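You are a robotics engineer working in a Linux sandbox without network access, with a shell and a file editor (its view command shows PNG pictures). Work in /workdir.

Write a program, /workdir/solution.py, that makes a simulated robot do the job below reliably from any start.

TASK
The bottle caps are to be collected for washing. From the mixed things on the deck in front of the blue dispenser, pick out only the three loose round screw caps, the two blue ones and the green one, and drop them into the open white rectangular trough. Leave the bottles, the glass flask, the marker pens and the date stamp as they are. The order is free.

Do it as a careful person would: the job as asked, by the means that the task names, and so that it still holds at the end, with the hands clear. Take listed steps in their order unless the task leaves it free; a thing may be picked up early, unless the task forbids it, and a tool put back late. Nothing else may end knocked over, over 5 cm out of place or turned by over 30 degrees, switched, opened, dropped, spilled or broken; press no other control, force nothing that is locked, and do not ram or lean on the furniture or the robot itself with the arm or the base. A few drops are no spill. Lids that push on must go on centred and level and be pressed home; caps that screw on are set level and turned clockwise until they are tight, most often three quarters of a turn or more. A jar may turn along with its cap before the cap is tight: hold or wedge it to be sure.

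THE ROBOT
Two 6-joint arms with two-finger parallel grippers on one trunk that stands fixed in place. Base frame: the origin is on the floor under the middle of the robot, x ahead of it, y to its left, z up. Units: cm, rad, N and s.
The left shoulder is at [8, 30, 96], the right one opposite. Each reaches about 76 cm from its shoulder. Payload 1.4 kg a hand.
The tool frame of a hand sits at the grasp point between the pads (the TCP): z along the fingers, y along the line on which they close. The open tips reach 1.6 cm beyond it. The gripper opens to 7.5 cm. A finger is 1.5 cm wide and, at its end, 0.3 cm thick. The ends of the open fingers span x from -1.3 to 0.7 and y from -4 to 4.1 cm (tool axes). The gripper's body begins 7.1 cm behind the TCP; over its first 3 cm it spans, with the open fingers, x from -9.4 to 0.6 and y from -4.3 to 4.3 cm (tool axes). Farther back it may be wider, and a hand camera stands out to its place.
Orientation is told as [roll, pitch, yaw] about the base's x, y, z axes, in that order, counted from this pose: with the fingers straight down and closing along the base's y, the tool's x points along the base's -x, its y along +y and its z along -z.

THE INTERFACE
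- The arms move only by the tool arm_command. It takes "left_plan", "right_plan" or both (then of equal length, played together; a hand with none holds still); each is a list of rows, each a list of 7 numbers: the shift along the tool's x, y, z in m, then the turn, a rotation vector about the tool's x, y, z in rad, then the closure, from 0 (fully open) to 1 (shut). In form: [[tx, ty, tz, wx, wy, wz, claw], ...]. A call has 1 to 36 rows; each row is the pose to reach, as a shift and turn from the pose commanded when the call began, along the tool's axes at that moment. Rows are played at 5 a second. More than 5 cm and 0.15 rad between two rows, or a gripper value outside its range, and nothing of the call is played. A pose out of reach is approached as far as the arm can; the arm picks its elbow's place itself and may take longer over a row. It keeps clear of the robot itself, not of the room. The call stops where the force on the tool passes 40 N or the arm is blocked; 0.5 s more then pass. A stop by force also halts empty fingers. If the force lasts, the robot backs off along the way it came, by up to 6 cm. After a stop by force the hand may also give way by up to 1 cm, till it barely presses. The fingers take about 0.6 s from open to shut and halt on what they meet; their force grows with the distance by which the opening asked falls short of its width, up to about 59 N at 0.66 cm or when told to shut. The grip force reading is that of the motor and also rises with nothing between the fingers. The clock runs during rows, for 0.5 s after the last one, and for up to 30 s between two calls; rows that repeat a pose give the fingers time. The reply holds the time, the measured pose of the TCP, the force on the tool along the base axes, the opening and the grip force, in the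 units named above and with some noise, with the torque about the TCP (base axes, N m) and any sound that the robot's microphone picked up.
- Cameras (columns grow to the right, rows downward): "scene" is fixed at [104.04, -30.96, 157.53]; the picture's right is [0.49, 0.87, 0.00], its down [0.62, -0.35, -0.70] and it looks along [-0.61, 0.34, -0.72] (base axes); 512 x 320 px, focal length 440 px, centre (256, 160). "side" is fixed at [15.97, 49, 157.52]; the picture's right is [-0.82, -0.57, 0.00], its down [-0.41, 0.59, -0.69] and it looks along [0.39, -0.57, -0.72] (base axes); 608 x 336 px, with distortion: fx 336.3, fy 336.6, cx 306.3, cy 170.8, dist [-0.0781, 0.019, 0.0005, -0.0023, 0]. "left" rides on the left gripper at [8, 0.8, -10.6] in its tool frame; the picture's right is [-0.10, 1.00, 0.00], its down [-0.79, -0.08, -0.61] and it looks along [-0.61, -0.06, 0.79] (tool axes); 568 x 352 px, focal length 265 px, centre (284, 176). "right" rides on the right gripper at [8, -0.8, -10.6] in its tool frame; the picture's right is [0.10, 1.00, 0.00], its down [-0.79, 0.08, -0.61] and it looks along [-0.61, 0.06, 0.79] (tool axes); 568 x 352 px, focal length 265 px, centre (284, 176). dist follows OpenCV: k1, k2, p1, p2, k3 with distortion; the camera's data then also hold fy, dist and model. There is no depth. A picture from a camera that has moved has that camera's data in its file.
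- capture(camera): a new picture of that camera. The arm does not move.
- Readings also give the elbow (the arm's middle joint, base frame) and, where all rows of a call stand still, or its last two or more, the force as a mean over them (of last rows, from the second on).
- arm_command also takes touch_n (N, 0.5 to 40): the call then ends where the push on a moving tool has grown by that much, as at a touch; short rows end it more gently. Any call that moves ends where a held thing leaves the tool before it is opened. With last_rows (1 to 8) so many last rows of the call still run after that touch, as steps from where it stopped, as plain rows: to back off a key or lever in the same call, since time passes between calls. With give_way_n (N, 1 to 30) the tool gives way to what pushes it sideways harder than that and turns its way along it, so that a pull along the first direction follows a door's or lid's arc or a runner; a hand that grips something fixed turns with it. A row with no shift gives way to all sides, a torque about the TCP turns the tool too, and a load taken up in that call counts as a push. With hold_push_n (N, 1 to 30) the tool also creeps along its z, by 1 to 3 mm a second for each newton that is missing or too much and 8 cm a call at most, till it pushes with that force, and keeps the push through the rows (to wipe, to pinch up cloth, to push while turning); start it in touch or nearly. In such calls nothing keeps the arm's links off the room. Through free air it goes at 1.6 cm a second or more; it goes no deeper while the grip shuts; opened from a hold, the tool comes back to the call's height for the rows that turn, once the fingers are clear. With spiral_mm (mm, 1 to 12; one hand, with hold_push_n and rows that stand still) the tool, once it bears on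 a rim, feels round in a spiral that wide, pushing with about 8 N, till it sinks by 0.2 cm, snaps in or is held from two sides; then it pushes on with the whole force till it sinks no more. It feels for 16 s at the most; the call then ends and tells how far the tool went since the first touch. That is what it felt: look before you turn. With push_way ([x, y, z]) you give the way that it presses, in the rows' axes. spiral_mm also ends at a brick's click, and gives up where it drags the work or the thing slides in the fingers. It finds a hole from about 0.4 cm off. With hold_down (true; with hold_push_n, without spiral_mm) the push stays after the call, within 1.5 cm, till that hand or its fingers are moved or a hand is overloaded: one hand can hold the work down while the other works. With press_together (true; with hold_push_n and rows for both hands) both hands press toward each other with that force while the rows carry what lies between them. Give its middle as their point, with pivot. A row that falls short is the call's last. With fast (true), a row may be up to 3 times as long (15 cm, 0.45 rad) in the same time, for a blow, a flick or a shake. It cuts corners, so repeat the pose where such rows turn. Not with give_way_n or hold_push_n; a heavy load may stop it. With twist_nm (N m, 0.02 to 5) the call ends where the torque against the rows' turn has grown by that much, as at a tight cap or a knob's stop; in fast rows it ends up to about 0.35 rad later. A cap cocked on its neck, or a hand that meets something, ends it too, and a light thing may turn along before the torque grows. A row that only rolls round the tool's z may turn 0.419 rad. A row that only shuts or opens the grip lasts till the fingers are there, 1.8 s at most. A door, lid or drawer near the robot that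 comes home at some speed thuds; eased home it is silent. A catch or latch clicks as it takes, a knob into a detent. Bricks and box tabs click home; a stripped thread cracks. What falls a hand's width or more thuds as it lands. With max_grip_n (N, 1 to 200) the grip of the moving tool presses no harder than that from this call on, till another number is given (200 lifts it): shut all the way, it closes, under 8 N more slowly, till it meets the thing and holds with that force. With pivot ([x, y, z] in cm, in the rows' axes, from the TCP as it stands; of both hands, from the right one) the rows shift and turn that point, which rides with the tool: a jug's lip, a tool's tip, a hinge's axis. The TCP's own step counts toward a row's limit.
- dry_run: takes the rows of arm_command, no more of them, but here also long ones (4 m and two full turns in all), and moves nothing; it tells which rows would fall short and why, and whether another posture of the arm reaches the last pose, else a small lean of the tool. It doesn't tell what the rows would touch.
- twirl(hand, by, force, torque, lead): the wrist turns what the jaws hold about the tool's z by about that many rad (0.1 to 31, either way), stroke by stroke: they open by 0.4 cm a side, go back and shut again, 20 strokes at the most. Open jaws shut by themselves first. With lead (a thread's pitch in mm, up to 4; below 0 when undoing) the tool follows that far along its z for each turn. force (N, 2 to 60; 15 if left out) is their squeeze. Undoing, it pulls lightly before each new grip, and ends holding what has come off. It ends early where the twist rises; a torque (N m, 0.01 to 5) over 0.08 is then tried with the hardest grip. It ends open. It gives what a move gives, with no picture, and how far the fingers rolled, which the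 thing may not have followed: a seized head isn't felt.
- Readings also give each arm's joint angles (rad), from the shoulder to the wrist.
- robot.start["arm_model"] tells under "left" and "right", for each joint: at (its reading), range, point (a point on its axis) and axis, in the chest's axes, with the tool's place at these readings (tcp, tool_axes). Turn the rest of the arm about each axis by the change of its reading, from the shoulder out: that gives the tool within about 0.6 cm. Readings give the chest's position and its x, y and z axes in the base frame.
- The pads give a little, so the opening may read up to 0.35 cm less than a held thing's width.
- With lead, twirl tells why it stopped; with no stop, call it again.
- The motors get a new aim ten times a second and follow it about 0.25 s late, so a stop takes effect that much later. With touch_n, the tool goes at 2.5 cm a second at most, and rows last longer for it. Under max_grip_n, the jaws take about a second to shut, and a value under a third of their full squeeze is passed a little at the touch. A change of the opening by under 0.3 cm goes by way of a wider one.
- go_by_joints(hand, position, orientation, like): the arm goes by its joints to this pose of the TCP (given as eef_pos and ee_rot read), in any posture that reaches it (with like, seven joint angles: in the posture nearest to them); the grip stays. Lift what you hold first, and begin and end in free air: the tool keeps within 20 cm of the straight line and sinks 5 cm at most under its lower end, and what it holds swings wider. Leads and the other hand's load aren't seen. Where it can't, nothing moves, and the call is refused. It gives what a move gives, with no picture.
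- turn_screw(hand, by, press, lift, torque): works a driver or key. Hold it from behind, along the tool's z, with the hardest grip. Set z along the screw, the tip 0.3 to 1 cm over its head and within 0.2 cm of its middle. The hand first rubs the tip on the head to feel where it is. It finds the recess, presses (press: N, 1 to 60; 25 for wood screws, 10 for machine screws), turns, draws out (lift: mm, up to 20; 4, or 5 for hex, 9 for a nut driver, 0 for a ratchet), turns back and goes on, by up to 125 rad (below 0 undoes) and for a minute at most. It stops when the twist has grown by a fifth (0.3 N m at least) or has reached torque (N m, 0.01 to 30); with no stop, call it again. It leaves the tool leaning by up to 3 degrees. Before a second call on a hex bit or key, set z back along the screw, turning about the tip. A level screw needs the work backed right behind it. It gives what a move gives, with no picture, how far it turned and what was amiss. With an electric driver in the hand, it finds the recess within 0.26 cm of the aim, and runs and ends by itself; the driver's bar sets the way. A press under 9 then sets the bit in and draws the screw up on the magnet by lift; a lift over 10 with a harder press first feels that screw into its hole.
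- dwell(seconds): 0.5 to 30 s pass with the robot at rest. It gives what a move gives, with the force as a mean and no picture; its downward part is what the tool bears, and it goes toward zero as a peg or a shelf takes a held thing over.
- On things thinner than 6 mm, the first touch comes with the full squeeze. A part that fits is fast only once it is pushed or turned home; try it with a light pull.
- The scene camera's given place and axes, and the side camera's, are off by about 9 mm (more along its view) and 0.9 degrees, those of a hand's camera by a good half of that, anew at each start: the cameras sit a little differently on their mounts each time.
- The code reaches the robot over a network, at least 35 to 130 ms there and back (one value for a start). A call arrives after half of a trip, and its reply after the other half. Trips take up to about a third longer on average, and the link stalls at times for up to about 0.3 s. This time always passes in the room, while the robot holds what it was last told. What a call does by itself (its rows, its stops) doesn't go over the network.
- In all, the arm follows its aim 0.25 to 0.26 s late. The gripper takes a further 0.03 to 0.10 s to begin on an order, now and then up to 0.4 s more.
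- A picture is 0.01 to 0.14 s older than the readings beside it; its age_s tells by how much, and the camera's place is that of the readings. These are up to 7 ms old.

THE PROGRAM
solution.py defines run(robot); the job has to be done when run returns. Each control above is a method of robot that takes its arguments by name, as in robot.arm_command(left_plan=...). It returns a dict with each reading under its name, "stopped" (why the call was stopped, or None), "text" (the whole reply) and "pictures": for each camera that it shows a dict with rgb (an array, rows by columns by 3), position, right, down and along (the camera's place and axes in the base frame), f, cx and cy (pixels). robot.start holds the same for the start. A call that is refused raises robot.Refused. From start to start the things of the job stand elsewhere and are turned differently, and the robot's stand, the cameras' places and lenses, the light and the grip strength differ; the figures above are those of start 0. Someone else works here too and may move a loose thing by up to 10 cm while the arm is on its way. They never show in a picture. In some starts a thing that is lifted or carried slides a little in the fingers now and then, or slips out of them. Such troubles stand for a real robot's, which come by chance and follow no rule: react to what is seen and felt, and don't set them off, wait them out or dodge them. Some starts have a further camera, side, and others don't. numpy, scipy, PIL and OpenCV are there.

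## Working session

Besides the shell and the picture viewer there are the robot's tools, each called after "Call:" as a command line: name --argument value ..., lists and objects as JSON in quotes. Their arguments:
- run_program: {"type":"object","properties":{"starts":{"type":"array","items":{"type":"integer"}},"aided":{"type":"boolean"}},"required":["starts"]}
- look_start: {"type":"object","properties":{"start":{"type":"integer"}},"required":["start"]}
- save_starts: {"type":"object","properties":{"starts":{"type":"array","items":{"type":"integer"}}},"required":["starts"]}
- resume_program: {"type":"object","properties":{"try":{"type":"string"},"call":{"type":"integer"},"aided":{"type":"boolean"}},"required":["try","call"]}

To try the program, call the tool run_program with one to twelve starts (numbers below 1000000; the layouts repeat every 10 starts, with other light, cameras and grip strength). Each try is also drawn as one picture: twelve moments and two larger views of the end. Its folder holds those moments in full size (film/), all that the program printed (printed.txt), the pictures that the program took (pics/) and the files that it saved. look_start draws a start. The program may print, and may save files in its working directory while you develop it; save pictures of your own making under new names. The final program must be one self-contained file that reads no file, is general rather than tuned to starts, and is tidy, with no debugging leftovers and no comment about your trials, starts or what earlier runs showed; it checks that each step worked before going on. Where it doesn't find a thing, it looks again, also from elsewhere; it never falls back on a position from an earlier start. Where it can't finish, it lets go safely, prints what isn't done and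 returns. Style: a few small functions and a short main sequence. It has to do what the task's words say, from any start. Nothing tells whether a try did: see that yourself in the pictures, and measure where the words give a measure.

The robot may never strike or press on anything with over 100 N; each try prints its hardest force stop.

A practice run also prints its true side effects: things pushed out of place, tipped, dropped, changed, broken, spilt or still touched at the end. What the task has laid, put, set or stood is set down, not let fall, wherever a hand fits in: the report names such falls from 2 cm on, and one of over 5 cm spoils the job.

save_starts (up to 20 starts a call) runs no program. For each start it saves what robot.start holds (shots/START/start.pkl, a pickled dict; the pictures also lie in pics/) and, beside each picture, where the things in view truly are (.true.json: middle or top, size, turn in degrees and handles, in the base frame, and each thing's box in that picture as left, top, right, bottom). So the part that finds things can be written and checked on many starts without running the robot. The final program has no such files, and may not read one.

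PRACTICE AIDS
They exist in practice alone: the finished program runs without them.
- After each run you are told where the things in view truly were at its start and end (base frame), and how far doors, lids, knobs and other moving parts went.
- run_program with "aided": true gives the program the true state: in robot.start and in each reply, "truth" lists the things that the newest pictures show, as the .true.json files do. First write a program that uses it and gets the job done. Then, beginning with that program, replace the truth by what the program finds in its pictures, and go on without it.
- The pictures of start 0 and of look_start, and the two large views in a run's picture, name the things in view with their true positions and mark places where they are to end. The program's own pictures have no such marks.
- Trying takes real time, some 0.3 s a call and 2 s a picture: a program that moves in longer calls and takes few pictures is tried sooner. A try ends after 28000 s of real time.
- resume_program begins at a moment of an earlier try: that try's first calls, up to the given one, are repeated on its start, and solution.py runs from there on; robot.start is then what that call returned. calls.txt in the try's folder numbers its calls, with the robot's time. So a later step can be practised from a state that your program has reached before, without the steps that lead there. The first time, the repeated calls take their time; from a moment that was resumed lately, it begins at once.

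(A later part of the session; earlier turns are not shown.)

```bash
cd /workdir/my; cat build.sh; wc -l src/*; cat src/c_arm.py; ls /workdir; ls /workdir/runs | tail -20
```

```text
#!/bin/bash
# usage: build.sh [dev [noside]]
cd /workdir/my/src
cat a_see.py b_scene.py c_arm.py d_plan.py e_job.py > ../final.py
if [ "$1" = dev ]; then (cat ../final.py; echo "NOSIDE=${2:-0}; SLIP=${3:-0}"; cat z_dev.py) > /workdir/solution.py; else cp ../final.py /workdir/solution.py; fi
wc -l ../final.py
  270 src/a_see.py
  124 src/b_scene.py
  202 src/c_arm.py
  110 src/d_plan.py
  189 src/e_job.py
  138 src/z_dev.py
 1033 total


# ---------------------------------------------------------------- moving

FINGERS_DOWN = np.diag([-1.0, 1.0, -1.0])
LEANS = np.radians(np.arange(0, 72, 0.5))
FULL_OPENING = 7.5
SLOW, STEADY, BRISK = 0.8, 1.3, 2.0
TCP, TIP = np.zeros(3), np.array([0.65, 0.0, 1.6])
FINGER = np.array([[0.65, 0, 1.6], [-0.4, 0, 1.6], [0.65, 0.3, 1.6], [0.65, 1.3, -2], [-4, 0, -2]])


def hand_axes(heading, lean):
    angles = np.stack(np.broadcast_arrays(heading, -lean), -1)
    return Rotation.from_euler("ZY", angles).as_matrix() @ FINGERS_DOWN


def heading_of(angle):
    return at_level(np.stack([np.cos(angle), np.sin(angle)], -1), 0)


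def find_tip(view, tip, root):
    """The line of sight to a dark fingertip near where it is expected, and its contrast."""
    uv, behind = view.project(np.array([tip, root]))
    along = unit(behind - uv)
    span = np.arange(-35, 35, 0.5)
    grid = uv + np.stack(np.meshgrid(span, span), -1)

    def probe(*offsets):
        return np.array([sample(view.glow, grid + a * along + b * along[::-1] * [1, -1]) for a, b in offsets])

    inside = probe((2, 0), (5, 0), (10, 0), (16, 0), (24, 0))
    outside = probe((-2, 0), (-5, 0), (2, 6), (2, -6), (10, 11), (10, -11))
    contrast = np.nan_to_num(outside.min(0) - inside.max(0) + outside.mean(0) - inside.mean(0))
    at = np.unravel_index(contrast.argmax(), contrast.shape)
    return view.ray(grid[at]), contrast[at]


class Arm:
    """One arm. Its hand leans outward from straight down, and swings aside from the line to the shoulder."""

    def __init__(self, robot, side):
        self.robot, self.side, self.reading = robot, side, robot.start
        model = robot.start["arm_model"][side]
        joints = np.array(model["point"]) + robot.start["chest position"]
        self.base, self.shoulder_z = joints[0, :2], joints[1, 2]
        self.shoulder_out = np.linalg.norm(joints[1, :2] - self.base)
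        self.links = np.linalg.norm(joints[[3, 4]] - joints[[1, 3]], axis=1)
        self.wrist = np.array(model["tool_axes"]) @ (np.array(model["point"][4]) - model["tcp"])
        self.wrist_link = (joints[5] - joints[4]) @ model["tool_axes"][2]
        self.camera = self.axes.T @ (robot.start["pictures"][side]["position"] - self.place)
        self.aim, self.aim_axes, self.claw = self.place, self.axes, 0.0
        self.mount_errors = []

    @property
    def place(self):
        return np.array(self.reading[self.side + "_eef_pos"])

    @property
    def axes(self):
        return Rotation.from_euler("xyz", self.reading[self.side + "_ee_rot"]).as_matrix() @ FINGERS_DOWN

    @property
    def opening(self):
        return self.reading[self.side + "_grip_width"]

    def where(self, point):
        """The measured place of a point that rides with the tool."""
        return self.place + point @ self.axes.T

    def polar(self, point):
        x, y = np.moveaxis(point[..., :2] - self.base, -1, 0)
        return np.hypot(x, y), np.arctan2(y, x)

    def from_polar(self, radius, bearing, z):
        return np.stack([self.base[0] + radius * np.cos(bearing), self.base[1] + radius * np.sin(bearing), z], -1)

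    def before(self, goal, swing, back, up):
        """A point on the hand's way in to a goal."""
        return goal - back * heading_of(self.polar(goal)[1] + swing) + up * UP

    def posture(self):
        """Radius, bearing, height, swing and lean as last commanded."""
        radius, bearing = self.polar(self.aim)
        heading = np.arctan2(-self.aim_axes[0, 1], self.aim_axes[1, 1])
        return radius, bearing, self.aim[2], heading - bearing, np.arccos(min(-self.aim_axes[2, 2], 1))

    def least_lean(self, place, swing):
        """The least lean with which the arm brings the TCP to each place; NaN if none does."""
        radius, z, swing = (np.asarray(a)[..., None] for a in (self.polar(place)[0], place[..., 2], swing))
        sin, cos = np.sin(LEANS), np.cos(LEANS)
        behind, aside = -self.wrist[2] - self.wrist_link, -self.wrist[0]
        back, rise = behind * sin - aside * cos, behind * cos + aside * sin
        ahead, across = radius - back * np.cos(swing), back * np.sin(swing)
        pitch = np.arctan2(-cos, sin * np.cos(swing + np.arctan2(across, ahead)))
        out = np.hypot(ahead, across) - self.shoulder_out - self.wrist_link * np.cos(pitch)
        up = z + rise - self.shoulder_z - self.wrist_link * np.sin(pitch)
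        span, (upper, fore) = np.hypot(out, up), self.links
        bend = np.arccos(np.clip((span**2 + fore**2 - upper**2) / (2 * span * fore), -1, 1))
        fits = (span < upper + fore - 0.3) & (np.arctan2(up, out) - bend - pitch < 1.72)
        return np.where(fits.any(-1), LEANS[fits.argmax(-1)], np.nan)

    def pose(self, goal, point, swing, lean):
        """TCP place, axes and lean that bring a tool point to each goal, and whether the arm reaches it."""
        heading, needed = self.polar(goal)[1] + swing, lean
        for _ in range(3):
            used = np.maximum(lean, np.nan_to_num(needed, nan=LEANS[-1]))
            axes = hand_axes(heading, used)
            place = goal - axes @ point
            needed = self.least_lean(place, swing)
        return place, axes, used, np.isfinite(needed)

    def play(self, places, axes, **options):
        rows = [[*(self.aim_axes.T @ (p - self.aim) / 100),
                 *Rotation.from_matrix(self.aim_axes.T @ a).as_rotvec(), self.claw] for p, a in zip(places, axes)]
        self.reading = self.robot.arm_command(**{self.side + "_plan": rows + 3 * rows[-1:]}, **options)
        self.aim, self.aim_axes = places[-1], axes[-1]
        if self.reading["stopped"] or "out of reach" in self.reading["text"]:
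            self.aim, self.aim_axes = self.place, self.axes
        if self.reading["stopped"]:
            raise Setback(self.reading["stopped"])
        if self.claw == 1 and self.opening < 1:
            raise Setback(f"the {self.side} hand is empty")

    def move(self, goal, point=TCP, swing=0.0, lean=0.3, step=BRISK):
        """Sweeps a tool point round the shoulder to the goal, easing in and out."""
        goal, _, lean, _ = self.pose(goal, point, swing, lean)
        end = (*self.polar(goal), goal[2], swing, lean)
        radius, bearing, z, swings, leans = np.linspace(self.posture(), end, 300).T
        places = self.from_polar(radius, bearing, z)
        angles = np.stack([bearing + swings, np.fmax(leans, self.least_lean(places, swings))], 1)
        travel, turn = (np.linalg.norm(np.diff(a, axis=0), axis=1) for a in (places, angles))
        effort = np.cumsum(np.maximum(travel / step, turn / 0.06) + 1e-6)
        time = np.linspace(0, 1, min(int(effort[-1]) + 3, 33))[1:]
        rows = 1 + np.searchsorted(effort, effort[-1] * time**2 * (3 - 2 * time))
        self.play(places[rows], hand_axes(*angles[rows].T))

    def steer(self, goal, point, swing, lean):
        """Takes up a part of what is left of the way to a goal; the soft joints tend to overshoot."""
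        aimed = self.aim + self.aim_axes @ point
        if np.linalg.norm(aimed - self.where(point)) > 2.2:
            self.aim, self.aim_axes = self.place, self.axes
            raise Setback(f"the {self.side} hand has met something")
        self.move(aimed + 0.6 * (goal - self.where(point)).clip(-1.5, 1.5), point, swing, lean, SLOW)

    def settle(self, goal, point, lean):
        """Brings a tool point to a goal slowly, and makes sure that it has got there."""
        def miss():
            return np.linalg.norm((goal - self.where(point)) / [0.35, 0.35, 0.9])

        self.move(goal, point, 0.0, lean, SLOW)
        for _ in range(3):
            if miss() > 1:
                self.steer(goal, point, 0.0, lean)
        if miss() > 2.5:
            raise Setback(f"the {self.side} hand did not get where it should")

    def grip(self, opening):
        self.claw = float(np.clip(1 - opening / FULL_OPENING, 0, 1))
        self.play([self.aim], [self.aim_axes], max_grip_n=25)

    def draw_in(self):
        radius, bearing, z, swing, lean = self.posture()
        height = max(z, DECK + 9)
        if height - z > 1:
            self.move(self.from_polar(radius - 0.5, bearing, height), swing=swing, lean=lean)
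        if radius > 48:
            self.move(self.aim - 12 * heading_of(bearing + swing), swing=swing, lean=min(lean, 0.8))
        self.move(self.from_polar(30, self.posture()[1], DECK + 9), lean=0.2)

    def withdraw(self):
        """Rises clear of the low things, draws in and rests beside the deck."""
        try:
            self.draw_in()
        except Setback:
            self.draw_in()
        rest = self.from_polar(27, 0.0, DECK + 8)
        with suppress(self.robot.Refused):
            self.reading = self.robot.go_by_joints(hand=self.side, position=list(rest), orientation=[0, -0.15, 0])
            self.aim, self.aim_axes = rest, hand_axes(0.0, 0.15)

    def look(self, calibrate=False):
        """A picture from the hand, its camera's place corrected by where the fingertips have shown."""
        view = View(self.robot.capture(camera=self.side)["pictures"][self.side], wobble=0.04)
        if calibrate:
            self.note_fingertips(view)
        if self.mount_errors:
            view.origin += self.axes @ np.median(self.mount_errors, 0)
        for side in (1, -1):
            view.black_out(self.where((FINGER + [0, self.opening / 2, 0]) * [1, side, 1]))
        return view

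    def note_fingertips(self, view):
        sides = np.array([[0, 1, 0], [0, -1, 0]])
        tips = [self.where(TIP + side * (self.opening / 2 + 0.07)) for side in sides]
        roots = [self.where([0.3, 0, 0] + side * (self.opening / 2 + 0.35)) for side in sides]
        rays, contrasts = zip(*[find_tip(view, tip, root) for tip, root in zip(tips, roots)])
        across = [np.eye(3) - np.outer(ray, ray) for ray in rays]
        misses = [a @ (tip - view.origin) for a, tip in zip(across, tips)]
        error, rest = np.linalg.lstsq(np.vstack(across), np.hstack(misses), rcond=None)[:2]
        if min(contrasts) > 0.9 and rest.sum() < 0.06 and np.linalg.norm(error) < 2.4:
            self.mount_errors.append(self.axes.T @ error)
my
pics
runs
shots
solution.py
start0
024_start98
024_start99
025_start103
025_start104
025_start105
025_start106
025_start107
025_start108
025_start109
025_start110
025_start111
025_start83
027_start12344
027_start23455
027_start3502
027_start7773
027_start777776
027_start888887
027_start999998
027_start999999
```

```bash
cd /workdir/my; cat src/d_plan.py src/e_job.py
```

```text
# ---------------------------------------------------------------- planning

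APPROACH = ((10, 7.5), (5, 4.5), (2, 2.3), (0, 0))
PLAY, TIP_HEIGHT = 1.8, 0.3
CARRY, ABOVE_RIM = RIM + 4.3, RIM + 2
RELAY_COST = 3.0


def hand_hull(arm, opening):
    """Points on the fingers, the gripper's body and the camera, in the tool's axes."""
    depths = [-1.6, 0, 2, 4.3, 5.7]
    points = []
    for depth in np.linspace(-1.6, 5.7, 14):
        edge = np.interp(depth, depths, [-0.4, -2, -4, -9.4, -9.4])
        thickness = np.interp(depth, depths, [0.3, 0.8, 1.5, 2.5, 2.5])
        across = np.outer([1, -1], [opening / 2, opening / 2 + thickness]).ravel()
        points.append(grid_of(np.linspace(0.65, edge, 3), across, [-depth]))
    points.append(grid_of([0.6, -4.4, -9.4], [-4.3, 0, 4.3], [-7.1, -10]))
    points.append(np.linspace([0.6, 0, -10], arm.camera, 6))
    points.append(arm.camera + 1.4 * unit(grid_of([-1, 1], [-1, 0, 1], [-1, 0, 1])))
    return np.vstack(points)


def outside(a, b):
    """The signed distance from where both a and b are below zero."""
    return np.hypot(a.clip(0), b.clip(0)) + np.maximum(a, b).clip(None, 0)


def lane_gap(arm, scene, goals, swing, half_width):
    """The gap between the bottle and the lane along which the arm goes to each goal and back."""
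    near, bend = (arm.before(goals + scene.shift, swing, back, 0)[..., :2] for back in (4, 12))
    lane = np.concatenate([np.linspace(near, bend, 5), np.linspace(bend, arm.base, 25)])
    return np.linalg.norm(lane - (scene.bottle + scene.shift)[:2], axis=-1).min(0) - BOTTLE_RADIUS - half_width


def clearance(arm, scene, cap, opening, goals, point, swing, lean, enter_trough=False):
    """The gap round the hand with a tool point at each goal, and the lean that this takes."""
    place, axes, lean, reached = arm.pose(goals + scene.shift, point, swing, lean)
    hull = hand_hull(arm, opening)
    points = place[:, None] + hull @ axes.transpose(0, 2, 1) - scene.shift
    wall = outside(*np.moveaxis(np.abs(scene.local(points)) - TROUGH[:2] / 2, -1, 0))
    bodies = [(np.abs(wall + 0.13) - 0.13 if enter_trough else wall, RIM)]
    bodies += [(np.linalg.norm((points - centre)[..., :2], axis=-1) - radius, top)
               for centre, radius, top in scene.posts(cap.centre)]
    gaps = [outside(beside, points[..., 2] - top).min(1) for beside, top in bodies]
    gaps.append(points[:, hull[:, 2] < -5, 2].min(1) - DECK)
    if scene.bottle is not None:
        gaps.append(lane_gap(arm, scene, goals, swing, hull[:, 1].max()))
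    return np.where(reached, np.min(gaps, 0), -10), lean


def tip_goal(cap, centre):
    return centre + (TIP_HEIGHT - cap.shape[:, 2].max()) * UP


def grasp_gaps(arm, scene, cap, centres, swing, lean):
    goals, opening = tip_goal(cap, centres), 2 * cap.kind.radius + PLAY
    gaps, leans = zip(*[clearance(arm, scene, cap, opening, arm.before(goals, swing, back, up), TIP, swing, lean)
                        for back, up in APPROACH])
    return np.min(gaps, 0), leans[-1]


def plan_grasp(arm, scene, cap):
    """Cost, clearance, swing and least lean of the best way in to a cap."""
    swings, leans = grid_of(np.linspace(-1.2, 1.2, 25), np.linspace(0.2, 0.8, 7)).T
    gaps, used = grasp_gaps(arm, scene, cap, np.tile(cap.centre, (len(swings), 1)), swings, leans)
    costs = 4 * (1.2 - gaps).clip(0) + 2 * np.abs(swings) + 2 * np.abs(used - 0.8) - 0.1 * leans
    best = costs.argmin()
    return costs[best] + 0.01 * arm.polar(cap.centre)[0], gaps[best], swings[best], leans[best]


def plan_drop(arm, scene, cap, held=TIP, lean=0.8):
    """Cost and place of the best release: level, clear of the rim, on bare floor, leaving room for others."""
    room, levels = INNER - cap.kind.radius, np.linspace(ABOVE_RIM, RIM - 1, 7)
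    options = grid_of(np.linspace(-1, 1, 15), np.linspace(-1, 1, 7), levels)
    spots, heights = options[:, :2] * (room - 0.65), options[:, 2]
    goals = scene.over(spots, 0) + heights[:, None] * UP
    gaps, leans = clearance(arm, scene, cap, 2 * cap.kind.radius + 1, goals, held, 0.0, lean, enter_trough=True)
    gaps, tilts = np.minimum.accumulate(gaps.reshape(-1, len(levels)), 1).ravel(), leans - lean
    footprint = np.linalg.norm(spots[:, None] - Scene.FLOOR, axis=-1) < cap.kind.radius + 0.2
    overlap = (footprint & scene.filled).sum(1) / footprint.sum(1)
    near_rim = (1.2 - room + np.abs(spots)).clip(0).sum(1)
    costs = 0.6 * (heights - DECK) + 3 * tilts + 16 * tilts**2 + 2 * (1.2 - gaps).clip(0) + 10 * overlap
    costs += np.where(overlap > 0.02, 3 + 5 * near_rim, 3 - np.abs(spots) @ [1.0, 0.6])
    costs[(gaps < 0.6) | ((overlap > 0.02) & (heights < RIM))] = np.inf
    return costs.min(), goals[costs.argmin()]


def plan_rest(arms, scene, cap):
    """A free place on the deck where both arms can get at a cap."""
    centres = at_level(grid_of(np.arange(57.0, 68), np.arange(-20.0, 21)), cap.centre[2])
    gaps = np.min([grasp_gaps(arm, scene, cap, centres, 0.0, 0.6)[0] for arm in arms], 0)
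    reach = np.max([arm.polar(centres + scene.shift)[0] for arm in arms], 0)
    taken = [scene.rim] * 2 + [centre for _, centre, _ in scene.sightings if centre is not cap.centre]
    free = np.linalg.norm(centres[:, None, :2] - np.array(taken)[:, :2], axis=-1).min(1).clip(None, 6)
    free[within(scene.local(centres), TROUGH[:2] / 2 + 3)] = 0
    return centres[np.argmax(gaps.clip(None, 2) + free - 0.5 * np.abs(reach - 63))]


def choose(arms, scene, caps, tried):
    """The next cap, large and easy ones first, and the arm for it."""
    options = []
    for cap in caps:
        drops = np.array([plan_drop(arm, scene, cap)[0] for arm in arms]).clip(None, 30)
        for arm, drop in zip(arms, drops - drops.min()):
            cost = plan_grasp(arm, scene, cap)[0] + min(drop, RELAY_COST) + 2 * tried.count((cap.kind, arm))
            options.append((cost - 22 * cap.kind.radius, cap, arm))
    return min(options, key=lambda option: option[0])[1:]


# ---------------------------------------------------------------- the job

def look_out(arm):
    """Views of the deck from the raised hand, for several guesses at the hand's true tilt."""
    arm.move(arm.from_polar(46, arm.polar(AREA_MIDDLE)[1], DECK + 20), lean=0.6)
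    view = arm.look()
    views = [view.turned(arm.place, tilt * arm.axes[:, 1]) for tilt in np.radians([-4, -2, 0, 2, 4, 6, 8])]
    arm.withdraw()
    return views


def survey(robot, earlier):
    cameras = [camera for camera in FIXED_CAMERAS if camera in robot.start["pictures"]]
    scene = Scene(earlier)
    scene.add({camera: [View(robot.capture(camera=camera)["pictures"][camera])] for camera in cameras})
    return scene


def sight_cap(arm, cap, expected, tolerance):
    """The cap's centre as the hand's camera sees it; it has to be near where it is expected."""
    view = arm.look(calibrate=True)
    quality, centre = fit_shape(view, *view.colour(cap.kind.colour), cap.shape, expected)
    found = [centre] if quality > 0.2 else []
    if quality < 0.7:
        found = find_shapes(view, cap.kind.colour, cap.shape, max(quality, 0.4)) + found
    for centre in found:
        if np.linalg.norm(centre - expected) < tolerance:
            return centre
    raise Setback(f"the {cap.kind.name} is not where it was")


def way_in(arm, scene, cap, least_gap):
    _, gap, swing, lean = plan_grasp(arm, scene, cap)
    if gap < least_gap:
        raise Setback(f"the {arm.side} hand can't get at the {cap.kind.name}")
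    return swing, lean


def calibrate(arm, goal, swing):
    """Shows the fingertips to the hand's camera against the bright deck before a goal."""
    for back in (12, 14, 13):
        if len(arm.mount_errors) < 2:
            arm.move(arm.before(goal, swing, back, APPROACH[0][1]), TIP, swing, lean=0.4)
            arm.look(calibrate=True)


def approach(robot, arm, scene, cap):
    """Brings the hand before a cap, measures the scene's shift and makes sure that nothing has moved."""
    swing, lean = way_in(arm, scene, cap, -2)
    goal = tip_goal(cap, cap.centre) + scene.shift * [1, 1, 0]
    hover = arm.before(goal, swing, *APPROACH[0])
    arm.grip(2 * cap.kind.radius + PLAY)
    arm.move(arm.from_polar(38, arm.polar(hover)[1], hover[2] + 2), lean=0.4)
    calibrate(arm, goal, swing)
    arm.move(hover, TIP, swing, lean)
    centre = sight_cap(arm, cap, cap.centre + scene.shift, 6)
    views = scene.fresh_views(robot)
    if scene.follow(views)[1] or any(map(scene.new_caps, views)):
        raise Setback("something has been moved")
    scene.shift = centre - cap.centre


def reach_round(arm, cap, centre, swing, lean):
    """Steers the open fingers round a cap by sight. Gives the cap's centre."""
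    def miss():
        offset = tip_goal(cap, centre) - arm.where(TIP)
        ahead, aside = offset[:2] @ spin(arm.polar(centre)[1] + swing)
        return max(abs(ahead) / 0.35, abs(aside) / 0.55, abs(offset[2]) / 0.35)

    for back, up in APPROACH[1:]:
        arm.move(arm.before(tip_goal(cap, centre), swing, back, up), TIP, swing, lean, SLOW)
        centre = sight_cap(arm, cap, centre, 2)
    for _ in range(5):
        if miss() > 1:
            arm.steer(tip_goal(cap, centre), TIP, swing, lean)
            centre = sight_cap(arm, cap, centre, 2)
    if miss() > 2:
        raise Setback(f"the fingers did not come round the {cap.kind.name}")
    return centre


def pick_up(arm, scene, cap):
    """Grips a cap and lifts it. Gives its place in the tool, and the hand's lean."""
    swing, lean = way_in(arm, scene, cap, -0.7)
    centre = reach_round(arm, cap, cap.centre + scene.shift, swing, lean)
    scene.shift = centre - cap.centre
    held, lean = arm.axes.T @ (centre - arm.place) * [1, 0, 1], arm.posture()[4]
    arm.grip(0)
    if arm.opening < 2 * cap.kind.radius - 0.3:
        raise Setback(f"the {cap.kind.name} was not gripped across its middle")
    for back, up in ((0.5, 2.5), (5, CARRY - cap.centre[2])):
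        arm.move(arm.before(centre, swing, back, up), held, swing, lean, STEADY)
    return held, lean


def sight_trough(robot, arm, scene, goal, held, lean):
    """Carries the cap up to the trough and measures the scene's shift there. Tells whether it is still in place."""
    expected, fits = scene.rim + scene.shift, []
    radius, bearing = arm.polar(expected)[0], arm.polar(goal + scene.shift)[1]
    for back in (9, 5):
        arm.move(arm.from_polar(radius - back, bearing, CARRY + scene.shift[2]), held, 0.0, min(lean, 0.8), STEADY)
        fits.append(refit_trough(arm.look(), expected, scene.yaw, arm.where(held)))
    seen, moved = scene.follow(scene.fresh_views(robot))
    in_place = not moved and (seen or np.mean([score for score, _ in fits]) > 0.5)
    if in_place:
        scene.shift = np.median([expected] + [rim for _, rim in fits], 0) - scene.rim
    return in_place


def find_release(robot, arms, arm, scene, cap, held, lean):
    """The place in the trough where this arm is to let the cap go."""
    for _ in range(3):
        plans = {other: plan_drop(other, scene, cap, held, lean) for other in arms}
        if plans[arm][0] >= min(cost for cost, _ in plans.values()) + RELAY_COST:
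            break
        if sight_trough(robot, arm, scene, plans[arm][1], held, lean):
            cost, goal = plan_drop(arm, scene, cap, held, lean)
            if np.isfinite(cost):
                return goal
    raise Setback(f"the {arm.side} hand can't get at the trough well")


def lower(arm, scene, goal, held, lean):
    """Brings the held cap down to a goal from above."""
    if goal[2] < ABOVE_RIM:
        arm.settle(at_level(goal[:2], ABOVE_RIM) + scene.shift, held, lean)
    arm.settle(goal + scene.shift, held, lean)


def deliver(robot, arms, arm, scene, cap, held, lean):
    """Lowers the held cap into the trough, or else onto the deck where both arms can reach it."""
    try:
        return lower(arm, scene, find_release(robot, arms, arm, scene, cap, held, lean), held, lean)
    except Setback as setback:
        if arm.opening < 1:
            raise
        print(f"Setting the {cap.kind.name} down: {setback}")
        arm.move(arm.before(arm.where(held), 0.0, 3, CARRY - arm.where(held)[2]), held, 0.0, lean, SLOW)
    goal = plan_rest(arms, scene, cap)
    arm.move(at_level(goal[:2], CARRY) + scene.shift, held, 0.0, lean, STEADY)
    lower(arm, scene, goal + 0.2 * UP, held, lean)


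def collect(robot, arms, arm, scene, cap):
    approach(robot, arm, scene, cap)
    try:
        deliver(robot, arms, arm, scene, cap, *pick_up(arm, scene, cap))
    finally:
        if arm.claw == 1:
            arm.grip(2 * cap.kind.radius + 0.9)


def collect_all(robot, arms, wanted):
    """Works till no loose cap is seen; strikes a cap off the wanted ones once it shows in the trough."""
    scene, tried = survey(robot, None), []
    for _ in range(15):
        for arm in arms:
            if scene.rim is None or scene.bottle is None or len(scene.sightings) < len(wanted):
                scene.add({arm.side: look_out(arm)})
        caps = scene.caps(wanted)
        wanted += [cap.kind for cap in caps if cap.kind not in wanted]
        if not caps:
            return
        cap, arm = choose(arms, scene, caps, tried)
        tried.append((cap.kind, arm))
        try:
            collect(robot, arms, arm, scene, cap)
        except Setback as setback:
            print(f"Trying again: {setback}")
        arm.withdraw()
        scene, earlier = survey(robot, scene), scene
        if scene.gained(earlier, cap.kind.colour):
            wanted.remove(cap.kind)


def run(robot):
    arms, wanted = [Arm(robot, side) for side in ("left", "right")], list(KINDS)
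    try:
        for arm in arms:
            arm.withdraw()
        collect_all(robot, arms, wanted)
    except (Setback, robot.Refused) as trouble:
        print(f"Giving up: {trouble}")
    if wanted:
        print("Not done. Not seen in the trough:", ", ".join(kind.name for kind in wanted))
    else:
        print("All three caps lie in the trough.")
```

```bash
cd /workdir/my; cat src/a_see.py src/b_scene.py
```

```text
"""Collects the three loose screw caps in the white trough. Lengths are in cm, angles in rad."""
from collections import namedtuple
from contextlib import suppress
from copy import copy
from itertools import product

import cv2
import numpy as np
from scipy import ndimage
from scipy.optimize import least_squares
from scipy.spatial.transform import Rotation

Kind = namedtuple("Kind", "name colour radius height")
Cap = namedtuple("Cap", "kind centre shape")
Rim = namedtuple("Rim", "score middle yaw")

KINDS = [Kind("wide blue cap", "blue", 2.3, 2.0), Kind("narrow blue cap", "blue", 2.1, 2.0),
         Kind("green cap", "green", 1.9, 1.7)]
DECK = 86.0
AREA_MIDDLE, AREA, TROUGH_AREA = np.array([69.0, -3.0, DECK]), np.array([24.0, 33.0]), np.array([18.0, 24.0])
TROUGH = np.array([12.7, 8.5, 4.0])
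INNER = TROUGH[:2] / 2 - 0.25
CORNERS = np.array([[1, 1], [-1, 1], [-1, -1], [1, -1]]) * (TROUGH[:2] / 2 - 0.06)
RIM = DECK + TROUGH[2]
BOTTLE_RADIUS, BOTTLE_SHOULDER, BOTTLE_NECK, BOTTLE_HEIGHT = 4.0, 12.0, 2.1, 17.3
FIXED_CAMERAS = ("scene", "side")
UP = np.array([0.0, 0.0, 1.0])


class Setback(Exception):
    """A step did not work out; the job is looked at afresh."""


# ---------------------------------------------------------------- seeing

def unit(v):
    return v / np.linalg.norm(v, axis=-1, keepdims=True)


def spin(yaw):
    return np.array([[np.cos(yaw), -np.sin(yaw)], [np.sin(yaw), np.cos(yaw)]])


def at_level(xy, z):
    return np.concatenate([xy, np.full_like(xy[..., :1], z)], -1)


def within(points, half):
    return np.all(np.abs(points[..., :2]) < half, -1)


def grid_of(*axes):
    return np.array(list(product(*axes)))


def sample(image, uv):
    """Bilinear values of an image at pixel places; NaN outside of it."""
    return ndimage.map_coordinates(image, [uv[..., 1], uv[..., 0]], order=1, cval=np.nan)


class View:
    """A picture, white-balanced, together with its camera; wobble is how far its true tilt may be off."""

    def __init__(self, picture, wobble=0.0):
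        self.wobble = wobble
        self.origin = np.array(picture["position"], float)
        self.axes = np.array([picture[k] for k in ("right", "down", "along")], float)
        self.focal = np.array([picture["f"], picture.get("fy", picture["f"])])
        self.middle = np.array([picture["cx"], picture["cy"]]) - 0.5
        self.dist = np.array(picture.get("dist", np.zeros(5)), float)
        rgb = np.asarray(picture["rgb"], np.float32)
        light = rgb.sum(2)
        self.rgb = rgb / np.median(rgb[light >= np.percentile(light, 70)], axis=0)
        self.grey = self.rgb.mean(2)
        self.light, self.glow = (np.log(cv2.GaussianBlur(image, (0, 0), 0.7) + 0.04)
                                 for image in (self.grey, self.rgb.max(2)))

    def project(self, points):
        local = (points - self.origin) @ self.axes.T
        x, y = np.moveaxis(local[..., :2] / np.maximum(local[..., 2:], 0.1), -1, 0)
        k1, k2, p1, p2, k3 = self.dist
        r2 = x * x + y * y
        gain = 1 + np.polyval([k3, k2, k1, 0], np.minimum(r2, 2)) + 2 * (p1 * y + p2 * x)
        return np.stack([x * gain + p2 * r2, y * gain + p1 * r2], -1) * self.focal + self.middle

    def ray(self, uv):
        flat = ((np.array(uv) - self.middle) / self.focal).reshape(1, 1, 2)
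        return unit(np.append(cv2.undistortPoints(flat, np.eye(3), self.dist), 1) @ self.axes)

    def at_height(self, points, z):
        """Where the lines of sight to the points pass through height z."""
        lines = points - self.origin
        return self.origin + lines * (z - self.origin[2]) / np.minimum(lines[..., 2:], -1e-3)

    def turned(self, pivot, turn):
        other, matrix = copy(self), Rotation.from_rotvec(turn).as_matrix()
        other.origin, other.axes = pivot + matrix @ (self.origin - pivot), self.axes @ matrix.T
        return other

    def black_out(self, points):
        """Marks what a convex body hides."""
        cv2.fillConvexPoly(self.grey, cv2.convexHull(np.rint(self.project(points)).astype(np.int32)), 0)

    def colour(self, name):
        """How much of this colour each pixel holds, and where it clearly rules."""
        main = {"green": 1, "blue": 2}[name]
        rgb = cv2.GaussianBlur(self.rgb, (0, 0), 0.6)
        own, rest = rgb[..., main], np.delete(rgb, main, 2)
        tint = (own - rest.max(2)) / (own + rest.max(2) + 0.12)
        return own - rest.mean(2), (tint > 0.085).astype(np.float32)


def rings(*profile):
    """Points of an upright round body, from its (radius, height) pairs."""
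    turn = np.linspace(0, 2 * np.pi, 40, endpoint=False)
    return np.array([[r * np.cos(a), r * np.sin(a), z] for a in turn for r, z in profile])


def cap_shape(kind):
    return rings((kind.radius, -kind.height / 2), (kind.radius, kind.height / 2))


def outline(pixels, count=48):
    """Evenly spread points and outward normals round the hull of the pixels."""
    hull = cv2.convexHull(pixels.astype(np.float32))[:, 0].astype(float)
    hull = np.vstack([hull, hull[:1]])
    run = np.append(0, np.cumsum(np.linalg.norm(np.diff(hull, axis=0), axis=1)))
    at = np.linspace(0, run[-1], count, endpoint=False)
    points = np.stack([np.interp(at, run, hull[:, k]) for k in (0, 1)], 1)
    tangent = unit(np.roll(points, -1, 0) - np.roll(points, 1, 0))
    return points, tangent[:, ::-1] * [1, -1]


def colour_edges(view, amount, mask, points, normals, reach):
    """Where the colour ends along each normal, and which of these edges are clean."""
    steps = np.arange(-reach, reach + 0.1, 0.5)
    inside = sample(mask, points[:, None] + steps[:, None] * normals[:, None])
    ends = (inside[:, :-1] >= 0.5) & (inside[:, 1:] < 0.5)
    nearest = np.argmin(np.where(ends, np.abs(steps[:-1]), np.inf), axis=1)
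    rough = points + steps[nearest, None] * normals
    across = rough[:, None] + np.arange(-2, 3, 0.5)[:, None] * normals[:, None]
    profile = sample(amount, across)
    share = np.clip(profile / np.maximum(profile[:, :2].mean(1, keepdims=True), 0.02), 0, 1)
    edges = rough + (share.sum(1) * 0.5 - 2.25)[:, None] * normals
    beyond = np.nan_to_num(sample(view.grey, rough + 3 * normals))
    return edges, ends.any(1) & np.isfinite(edges[:, 0]) & (beyond > 0.25 * np.percentile(beyond, 80))


def fit_shape(view, amount, mask, shape, centre):
    """Moves and tips a convex shape till it fits a patch of colour. Gives a quality, 0 to 1, and its centre."""
    def pixels(pose):
        return view.project(pose[:3] + Rotation.from_rotvec(pose[3] * view.wobble * view.axes[0]).apply(shape))

    pose = np.append(centre, 0)
    for reach in (0.5, 0.3, 0.15, 0.15):
        points, normals = outline(pixels(pose))
        size = np.ptp(points, axis=0).mean() / 2
        if not 4 < size < 200:
            return 0.0, centre
        edges, clean = colour_edges(view, amount, mask, points, normals, 2 + reach * size)
        if clean.sum() < 16:
            return 0.0, centre

        def misfit(trial):
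            support = (pixels(trial) @ normals[clean].T).max(0)
            return np.append((edges[clean] * normals[clean]).sum(1) - support, trial[3])

        slack = 0.6 + 0.025 * size
        fit = least_squares(misfit, pose, loss="cauchy", f_scale=slack * (1 + 4 * reach) / 2, max_nfev=12)
        pose = fit.x
    middle = points.mean(0)
    filled = np.nan_to_num(sample(mask, middle + np.multiply.outer([0.25, 0.5, 0.75], points - middle)))
    return (np.abs(fit.fun[:-1]) < slack).sum() / len(points) * filled.mean(), pose[:3]


def find_shapes(view, colour, shape, least):
    """Centres of the things of this colour and shape on the deck, ranged by their size, best fit first."""
    amount, mask = view.colour(colour)
    depth = cv2.GaussianBlur(cv2.distanceTransform(mask.astype(np.uint8), cv2.DIST_L2, 5), (0, 0), 1.5)
    level, fits = DECK + shape[:, 2].max(), []
    height = abs(view.origin[2] - level)
    for v, u in np.argwhere((depth == ndimage.maximum_filter(depth, 9)) & (depth > 2)):
        ray = view.ray((u, v))
        width = np.ptp(view.project(view.origin + 50 * ray + shape), axis=0).min() / 2
        by_size = view.origin + ray * 50 * width / depth[v, u]
        if abs(by_size[2] - level) < 3 + 1.2 * height:
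            guesses = [g for g in (by_size, view.at_height(by_size, level)) if within(g - AREA_MIDDLE, AREA + 15)]
            fits += [fit_shape(view, amount, mask, shape, guess) for guess in guesses]
    found = []
    for quality, centre in sorted(fits, key=lambda fit: -fit[0]):
        line = unit(centre - view.origin)
        new = all(np.linalg.norm(np.cross(line, other - view.origin)) > 2 for other in found)
        if new and quality > least and abs(centre[2] - level) < 3 + 0.2 * height:
            found.append(centre)
    return found


def rim_scores(view, middle, yaw, span, step):
    """How well the trough's bright rim fits at each place of a square grid turned by yaw."""
    half = np.round((TROUGH[:2] - 0.4) / 2 / step).astype(int)
    axis = np.arange(-round(span / step) - half[0], round(span / step) + half[0] + 1) * step
    grid = middle + np.stack(np.meshgrid(axis, axis, indexing="ij"), -1) @ spin(yaw).T
    uv = view.project(at_level(grid, RIM)).astype(np.float32)
    top = np.log(cv2.remap(view.grey, uv, None, cv2.INTER_CUBIC).clip(0.25))
    gap, sides = round(0.5 / step), []
    for k in (0, 1):
        rises = [np.tanh((top - np.roll(top, s, k)) / 0.07) for s in (gap, -gap)]
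        ridge = (rises[0] + rises[1] + np.minimum(*rises)) / 3
        line = ndimage.uniform_filter1d(ridge, 2 * (half[1 - k] - gap) + 1, axis=1 - k)
        line = np.max([np.roll(line, s, k) - 1.2 * (s * step) ** 2 for s in range(-gap, gap + 1)], 0)
        sides += [np.roll(line, s, k) for s in (half[k], -half[k])]
    inner = (slice(half[0], -half[0]),) * 2
    return np.mean(np.maximum(sides, -0.1), 0)[inner], grid[inner]


def best_rim(view, middle, yaw, span, step):
    scores, grid = rim_scores(view, middle, yaw, span, step)
    scores[~within(grid - AREA_MIDDLE[:2], TROUGH_AREA)] = 0
    at = np.unravel_index(scores.argmax(), scores.shape)
    return Rim(scores[at], tuple(grid[at]), yaw)


def find_trough(view, known=None):
    """The best fit of the trough's rim in a picture; a place where it is known to have been is favoured."""
    def refine(rim):
        return max(best_rim(view, rim.middle, rim.yaw + turn, 1, 0.125) for turn in np.radians(np.arange(-3, 4)))

    rough = sorted(best_rim(view, AREA_MIDDLE[:2], yaw, 24, 0.25) for yaw in np.radians(np.arange(0, 180, 4)))
    fits = [refine(rim) for rim in rough[-5:]]
    if known:
        again = refine(known)
        fits.append(again._replace(score=again.score + 0.1))
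    return max(fits)


def ridge_map(view, ends):
    """How much each pixel looks like a bright line that runs as between these two pixels."""
    def shifted(image, by):
        return cv2.warpAffine(image, np.c_[np.eye(2), -by], image.shape[::-1], borderMode=cv2.BORDER_REPLICATE)

    along = unit(ends[1] - ends[0])
    smooth = sum(shifted(view.light, k * along) for k in range(-4, 5, 2)) / 5
    flank = np.maximum(*[shifted(smooth, k * along[::-1] * [1, -1]) for k in (3, -3)])
    return np.tanh((smooth - flank) / 0.1).clip(0)


def refit_trough(view, rim, yaw, pivot):
    """Fits the rim, with all six freedoms, near where it is expected in a picture from the hand.

    Gives a score and the rim's middle, with the hand's own tilt about the pivot taken out.
    """
    corners = at_level(CORNERS @ spin(yaw).T, 0)
    sides = [np.array([corners[k - 1], corners[k]]) for k in range(4)]
    maps = [ridge_map(view, view.project(rim + side)) for side in sides]
    points = np.vstack([np.linspace(*side, 22)[1:-1] for side in sides])
    which, last = np.repeat(range(4), 20), np.array(view.grey.shape[::-1]) - 1
    chance, spread = np.random.default_rng(0), np.array([1.0, 1.0, 1.0, 0.06, 0.06, 0.06])
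    poses = spread * chance.normal(size=(8000, 6))
    for blur in (4, 4, 3, 3, 2, 2, 1.5, 1.5, 1, 1, 0.5, 0.5):
        width = np.ones((2 * int(blur) + 1,) * 2)
        fields = np.array([cv2.GaussianBlur(cv2.dilate(m, width), (0, 0), blur) for m in maps])
        turns = Rotation.from_rotvec(-poses[:, 3:]).as_matrix()
        uv = np.rint(view.project(rim + poses[:, None, :3] + points @ turns)).astype(int)
        u, v = np.clip(uv, 0, last).T
        fits = np.where((u == uv.T[0]) & (v == uv.T[1]), fields[which[:, None], v, u], 0.25).mean(0)
        best = np.argsort(0.004 * ((poses / spread) ** 2).sum(1) - fits)[:200]
        a, b, c = poses[best][chance.integers(200, size=(3, 2000))]
        poses = np.vstack([poses[best], a + (b - c) / 2 + 0.017 * blur * spread * chance.normal(size=a.shape)])
    shift, turn = np.split(poses[:5].mean(0), 2)
    return fits[best[0]], pivot + Rotation.from_rotvec(-turn).apply(rim + shift - pivot)


class Scene:
    """What the pictures show, in the frame of the first camera that sees the trough.

    shift leads from this frame to that of an arm's readings; it is measured at each cap.
    """

    FLOOR = grid_of(np.arange(-5.75, 6, 0.5), np.arange(-3.75, 4, 0.5))

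    def __init__(self, earlier=None):
        self.shift = earlier.shift if earlier else np.zeros(3)
        self.bottle = earlier.bottle if earlier else None
        self.known = earlier.known if earlier else None
        self.rim, self.yaw = None, 0.0
        self.offsets, self.areas, self.sightings = {}, {}, []
        self.filled = np.zeros(len(self.FLOOR), bool)

    def local(self, points):
        return (points[..., :2] - self.rim[:2]) @ spin(self.yaw)

    def over(self, spots, z):
        return at_level(self.rim[:2] + spots @ spin(self.yaw).T, z)

    def place_trough(self, fit):
        self.known, self.rim, self.yaw = fit, np.append(fit.middle, RIM), fit.yaw

    def add(self, shots):
        """Takes in, for each camera, whichever of its views fits the trough best; doubtful fits come last."""
        fits = [max(((find_trough(view, self.known), camera, view) for view in views), key=lambda fit: fit[0])
                for camera, views in shots.items()]
        for fit, camera, view in sorted(fits, key=lambda fit: -min(fit[0].score, 0.65)):
            if self.rim is None and fit.score > 0.5:
                self.place_trough(fit)
            if self.rim is None:
                return
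            offset = self.rim - np.append(fit.middle, RIM)
            if fit.score > 0.45 and np.linalg.norm(offset) < 7 and abs(np.sin(fit.yaw - self.yaw)) < 0.2:
                self.offsets[camera] = offset
                view.origin = view.origin + offset
                self.note_contents(camera, view)
                self.note_bottle(view)
                self.sightings += self.new_caps(view)

    def note_contents(self, camera, view):
        floor = self.over(self.FLOOR, DECK + 1.4)
        in_sight = within(self.local(view.at_height(floor, RIM)), INNER)
        for colour in ("blue", "green"):
            filled = in_sight & (sample(view.colour(colour)[1], view.project(floor)) > 0.5)
            self.areas[camera, colour] = filled.sum() / 4
            self.filled |= filled

    def note_bottle(self, view):
        half = BOTTLE_HEIGHT / 2
        shape = rings((BOTTLE_RADIUS, -half), (BOTTLE_RADIUS, BOTTLE_SHOULDER - half), (BOTTLE_NECK, half))
        for centre in find_shapes(view, "blue", shape, 0.5 if self.bottle is not None else 0.3)[:1]:
            self.bottle = view.at_height(centre, DECK + half)

    def is_open_deck(self, view, centre):
        """Whether a place lies in the work area, outside the trough and not behind the bottle."""
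        line = view.at_height(centre, DECK + np.arange(1, BOTTLE_HEIGHT)[:, None])
        hidden = self.bottle is not None and np.linalg.norm((line - self.bottle)[:, :2], axis=1).min() < 3
        in_trough = within(self.local(centre), TROUGH[:2] / 2 + 1.1)
        return within(centre - AREA_MIDDLE, AREA) and not hidden and not in_trough

    def new_caps(self, view):
        """Colour, centre and apparent radius of the caps on the deck that weren't seen so far."""
        found = []
        for kind in KINDS[1:]:
            for seen in find_shapes(view, kind.colour, cap_shape(kind), 0.6):
                centre = view.at_height(seen, DECK + kind.height / 2)
                radius = kind.radius * np.linalg.norm(centre - view.origin) / np.linalg.norm(seen - view.origin)
                known = any(np.linalg.norm(centre - other) < 2 for _, other, _ in self.sightings)
                if not known and self.is_open_deck(view, centre):
                    found.append((kind.colour, centre, radius))
        return found

    def caps(self, wanted):
        """The loose caps; two of one colour are told apart by their size."""
        caps = []
        for colour in ("blue", "green"):
            kinds = [kind for kind in KINDS if kind.colour == colour]
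            seen = [sighting for sighting in self.sightings if sighting[0] == colour][:len(kinds)]
            if len(seen) == 1:
                kinds.sort(key=lambda kind: (kind not in wanted, abs(kind.radius - 1.03 * seen[0][2])))
            seen.sort(key=lambda sighting: -sighting[2])
            caps += [Cap(kind, centre, cap_shape(kind)) for kind, (_, centre, _) in zip(kinds, seen)]
        return caps

    def gained(self, earlier, colour):
        """Whether the trough holds clearly more of this colour than it did."""
        keys = [key for key in self.areas if key in earlier.areas and key[1] == colour]
        return any(self.areas[key] - earlier.areas[key] > 3 for key in keys)

    def posts(self, apart_from):
        """Centre, radius and top of the round things that the hand must miss."""
        posts = [(centre, radius + 0.1, DECK + 2) for _, centre, radius in self.sightings if centre is not apart_from]
        if self.bottle is not None:
            posts += [(self.bottle, BOTTLE_RADIUS, DECK + BOTTLE_SHOULDER + 1),
                      (self.bottle, BOTTLE_NECK + 0.4, DECK + BOTTLE_HEIGHT)]
        return posts

    def fresh_views(self, robot):
        views = []
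        for camera in FIXED_CAMERAS:
            if camera in self.offsets:
                views.append(View(robot.capture(camera=camera)["pictures"][camera]))
                views[-1].origin += self.offsets[camera]
        return views

    def follow(self, views):
        """Keeps track of bottle and trough. Tells whether the trough shows, and whether it has been moved."""
        for view in views:
            self.note_bottle(view)
        fits = [find_trough(view, self.known) for view in views]
        fits = [fit for fit in fits if fit.score > 0.5 and np.linalg.norm(fit.middle - self.rim[:2]) < 13]
        if not fits:
            return False, False
        fit = max(fits)
        turn = (fit.yaw - self.yaw + np.pi / 2) % np.pi - np.pi / 2
        moved = np.linalg.norm(fit.middle - self.rim[:2]) > 1.5 or abs(turn) > 0.15
        if moved:
            self.place_trough(fit._replace(yaw=self.yaw + turn))
        return True, moved
```

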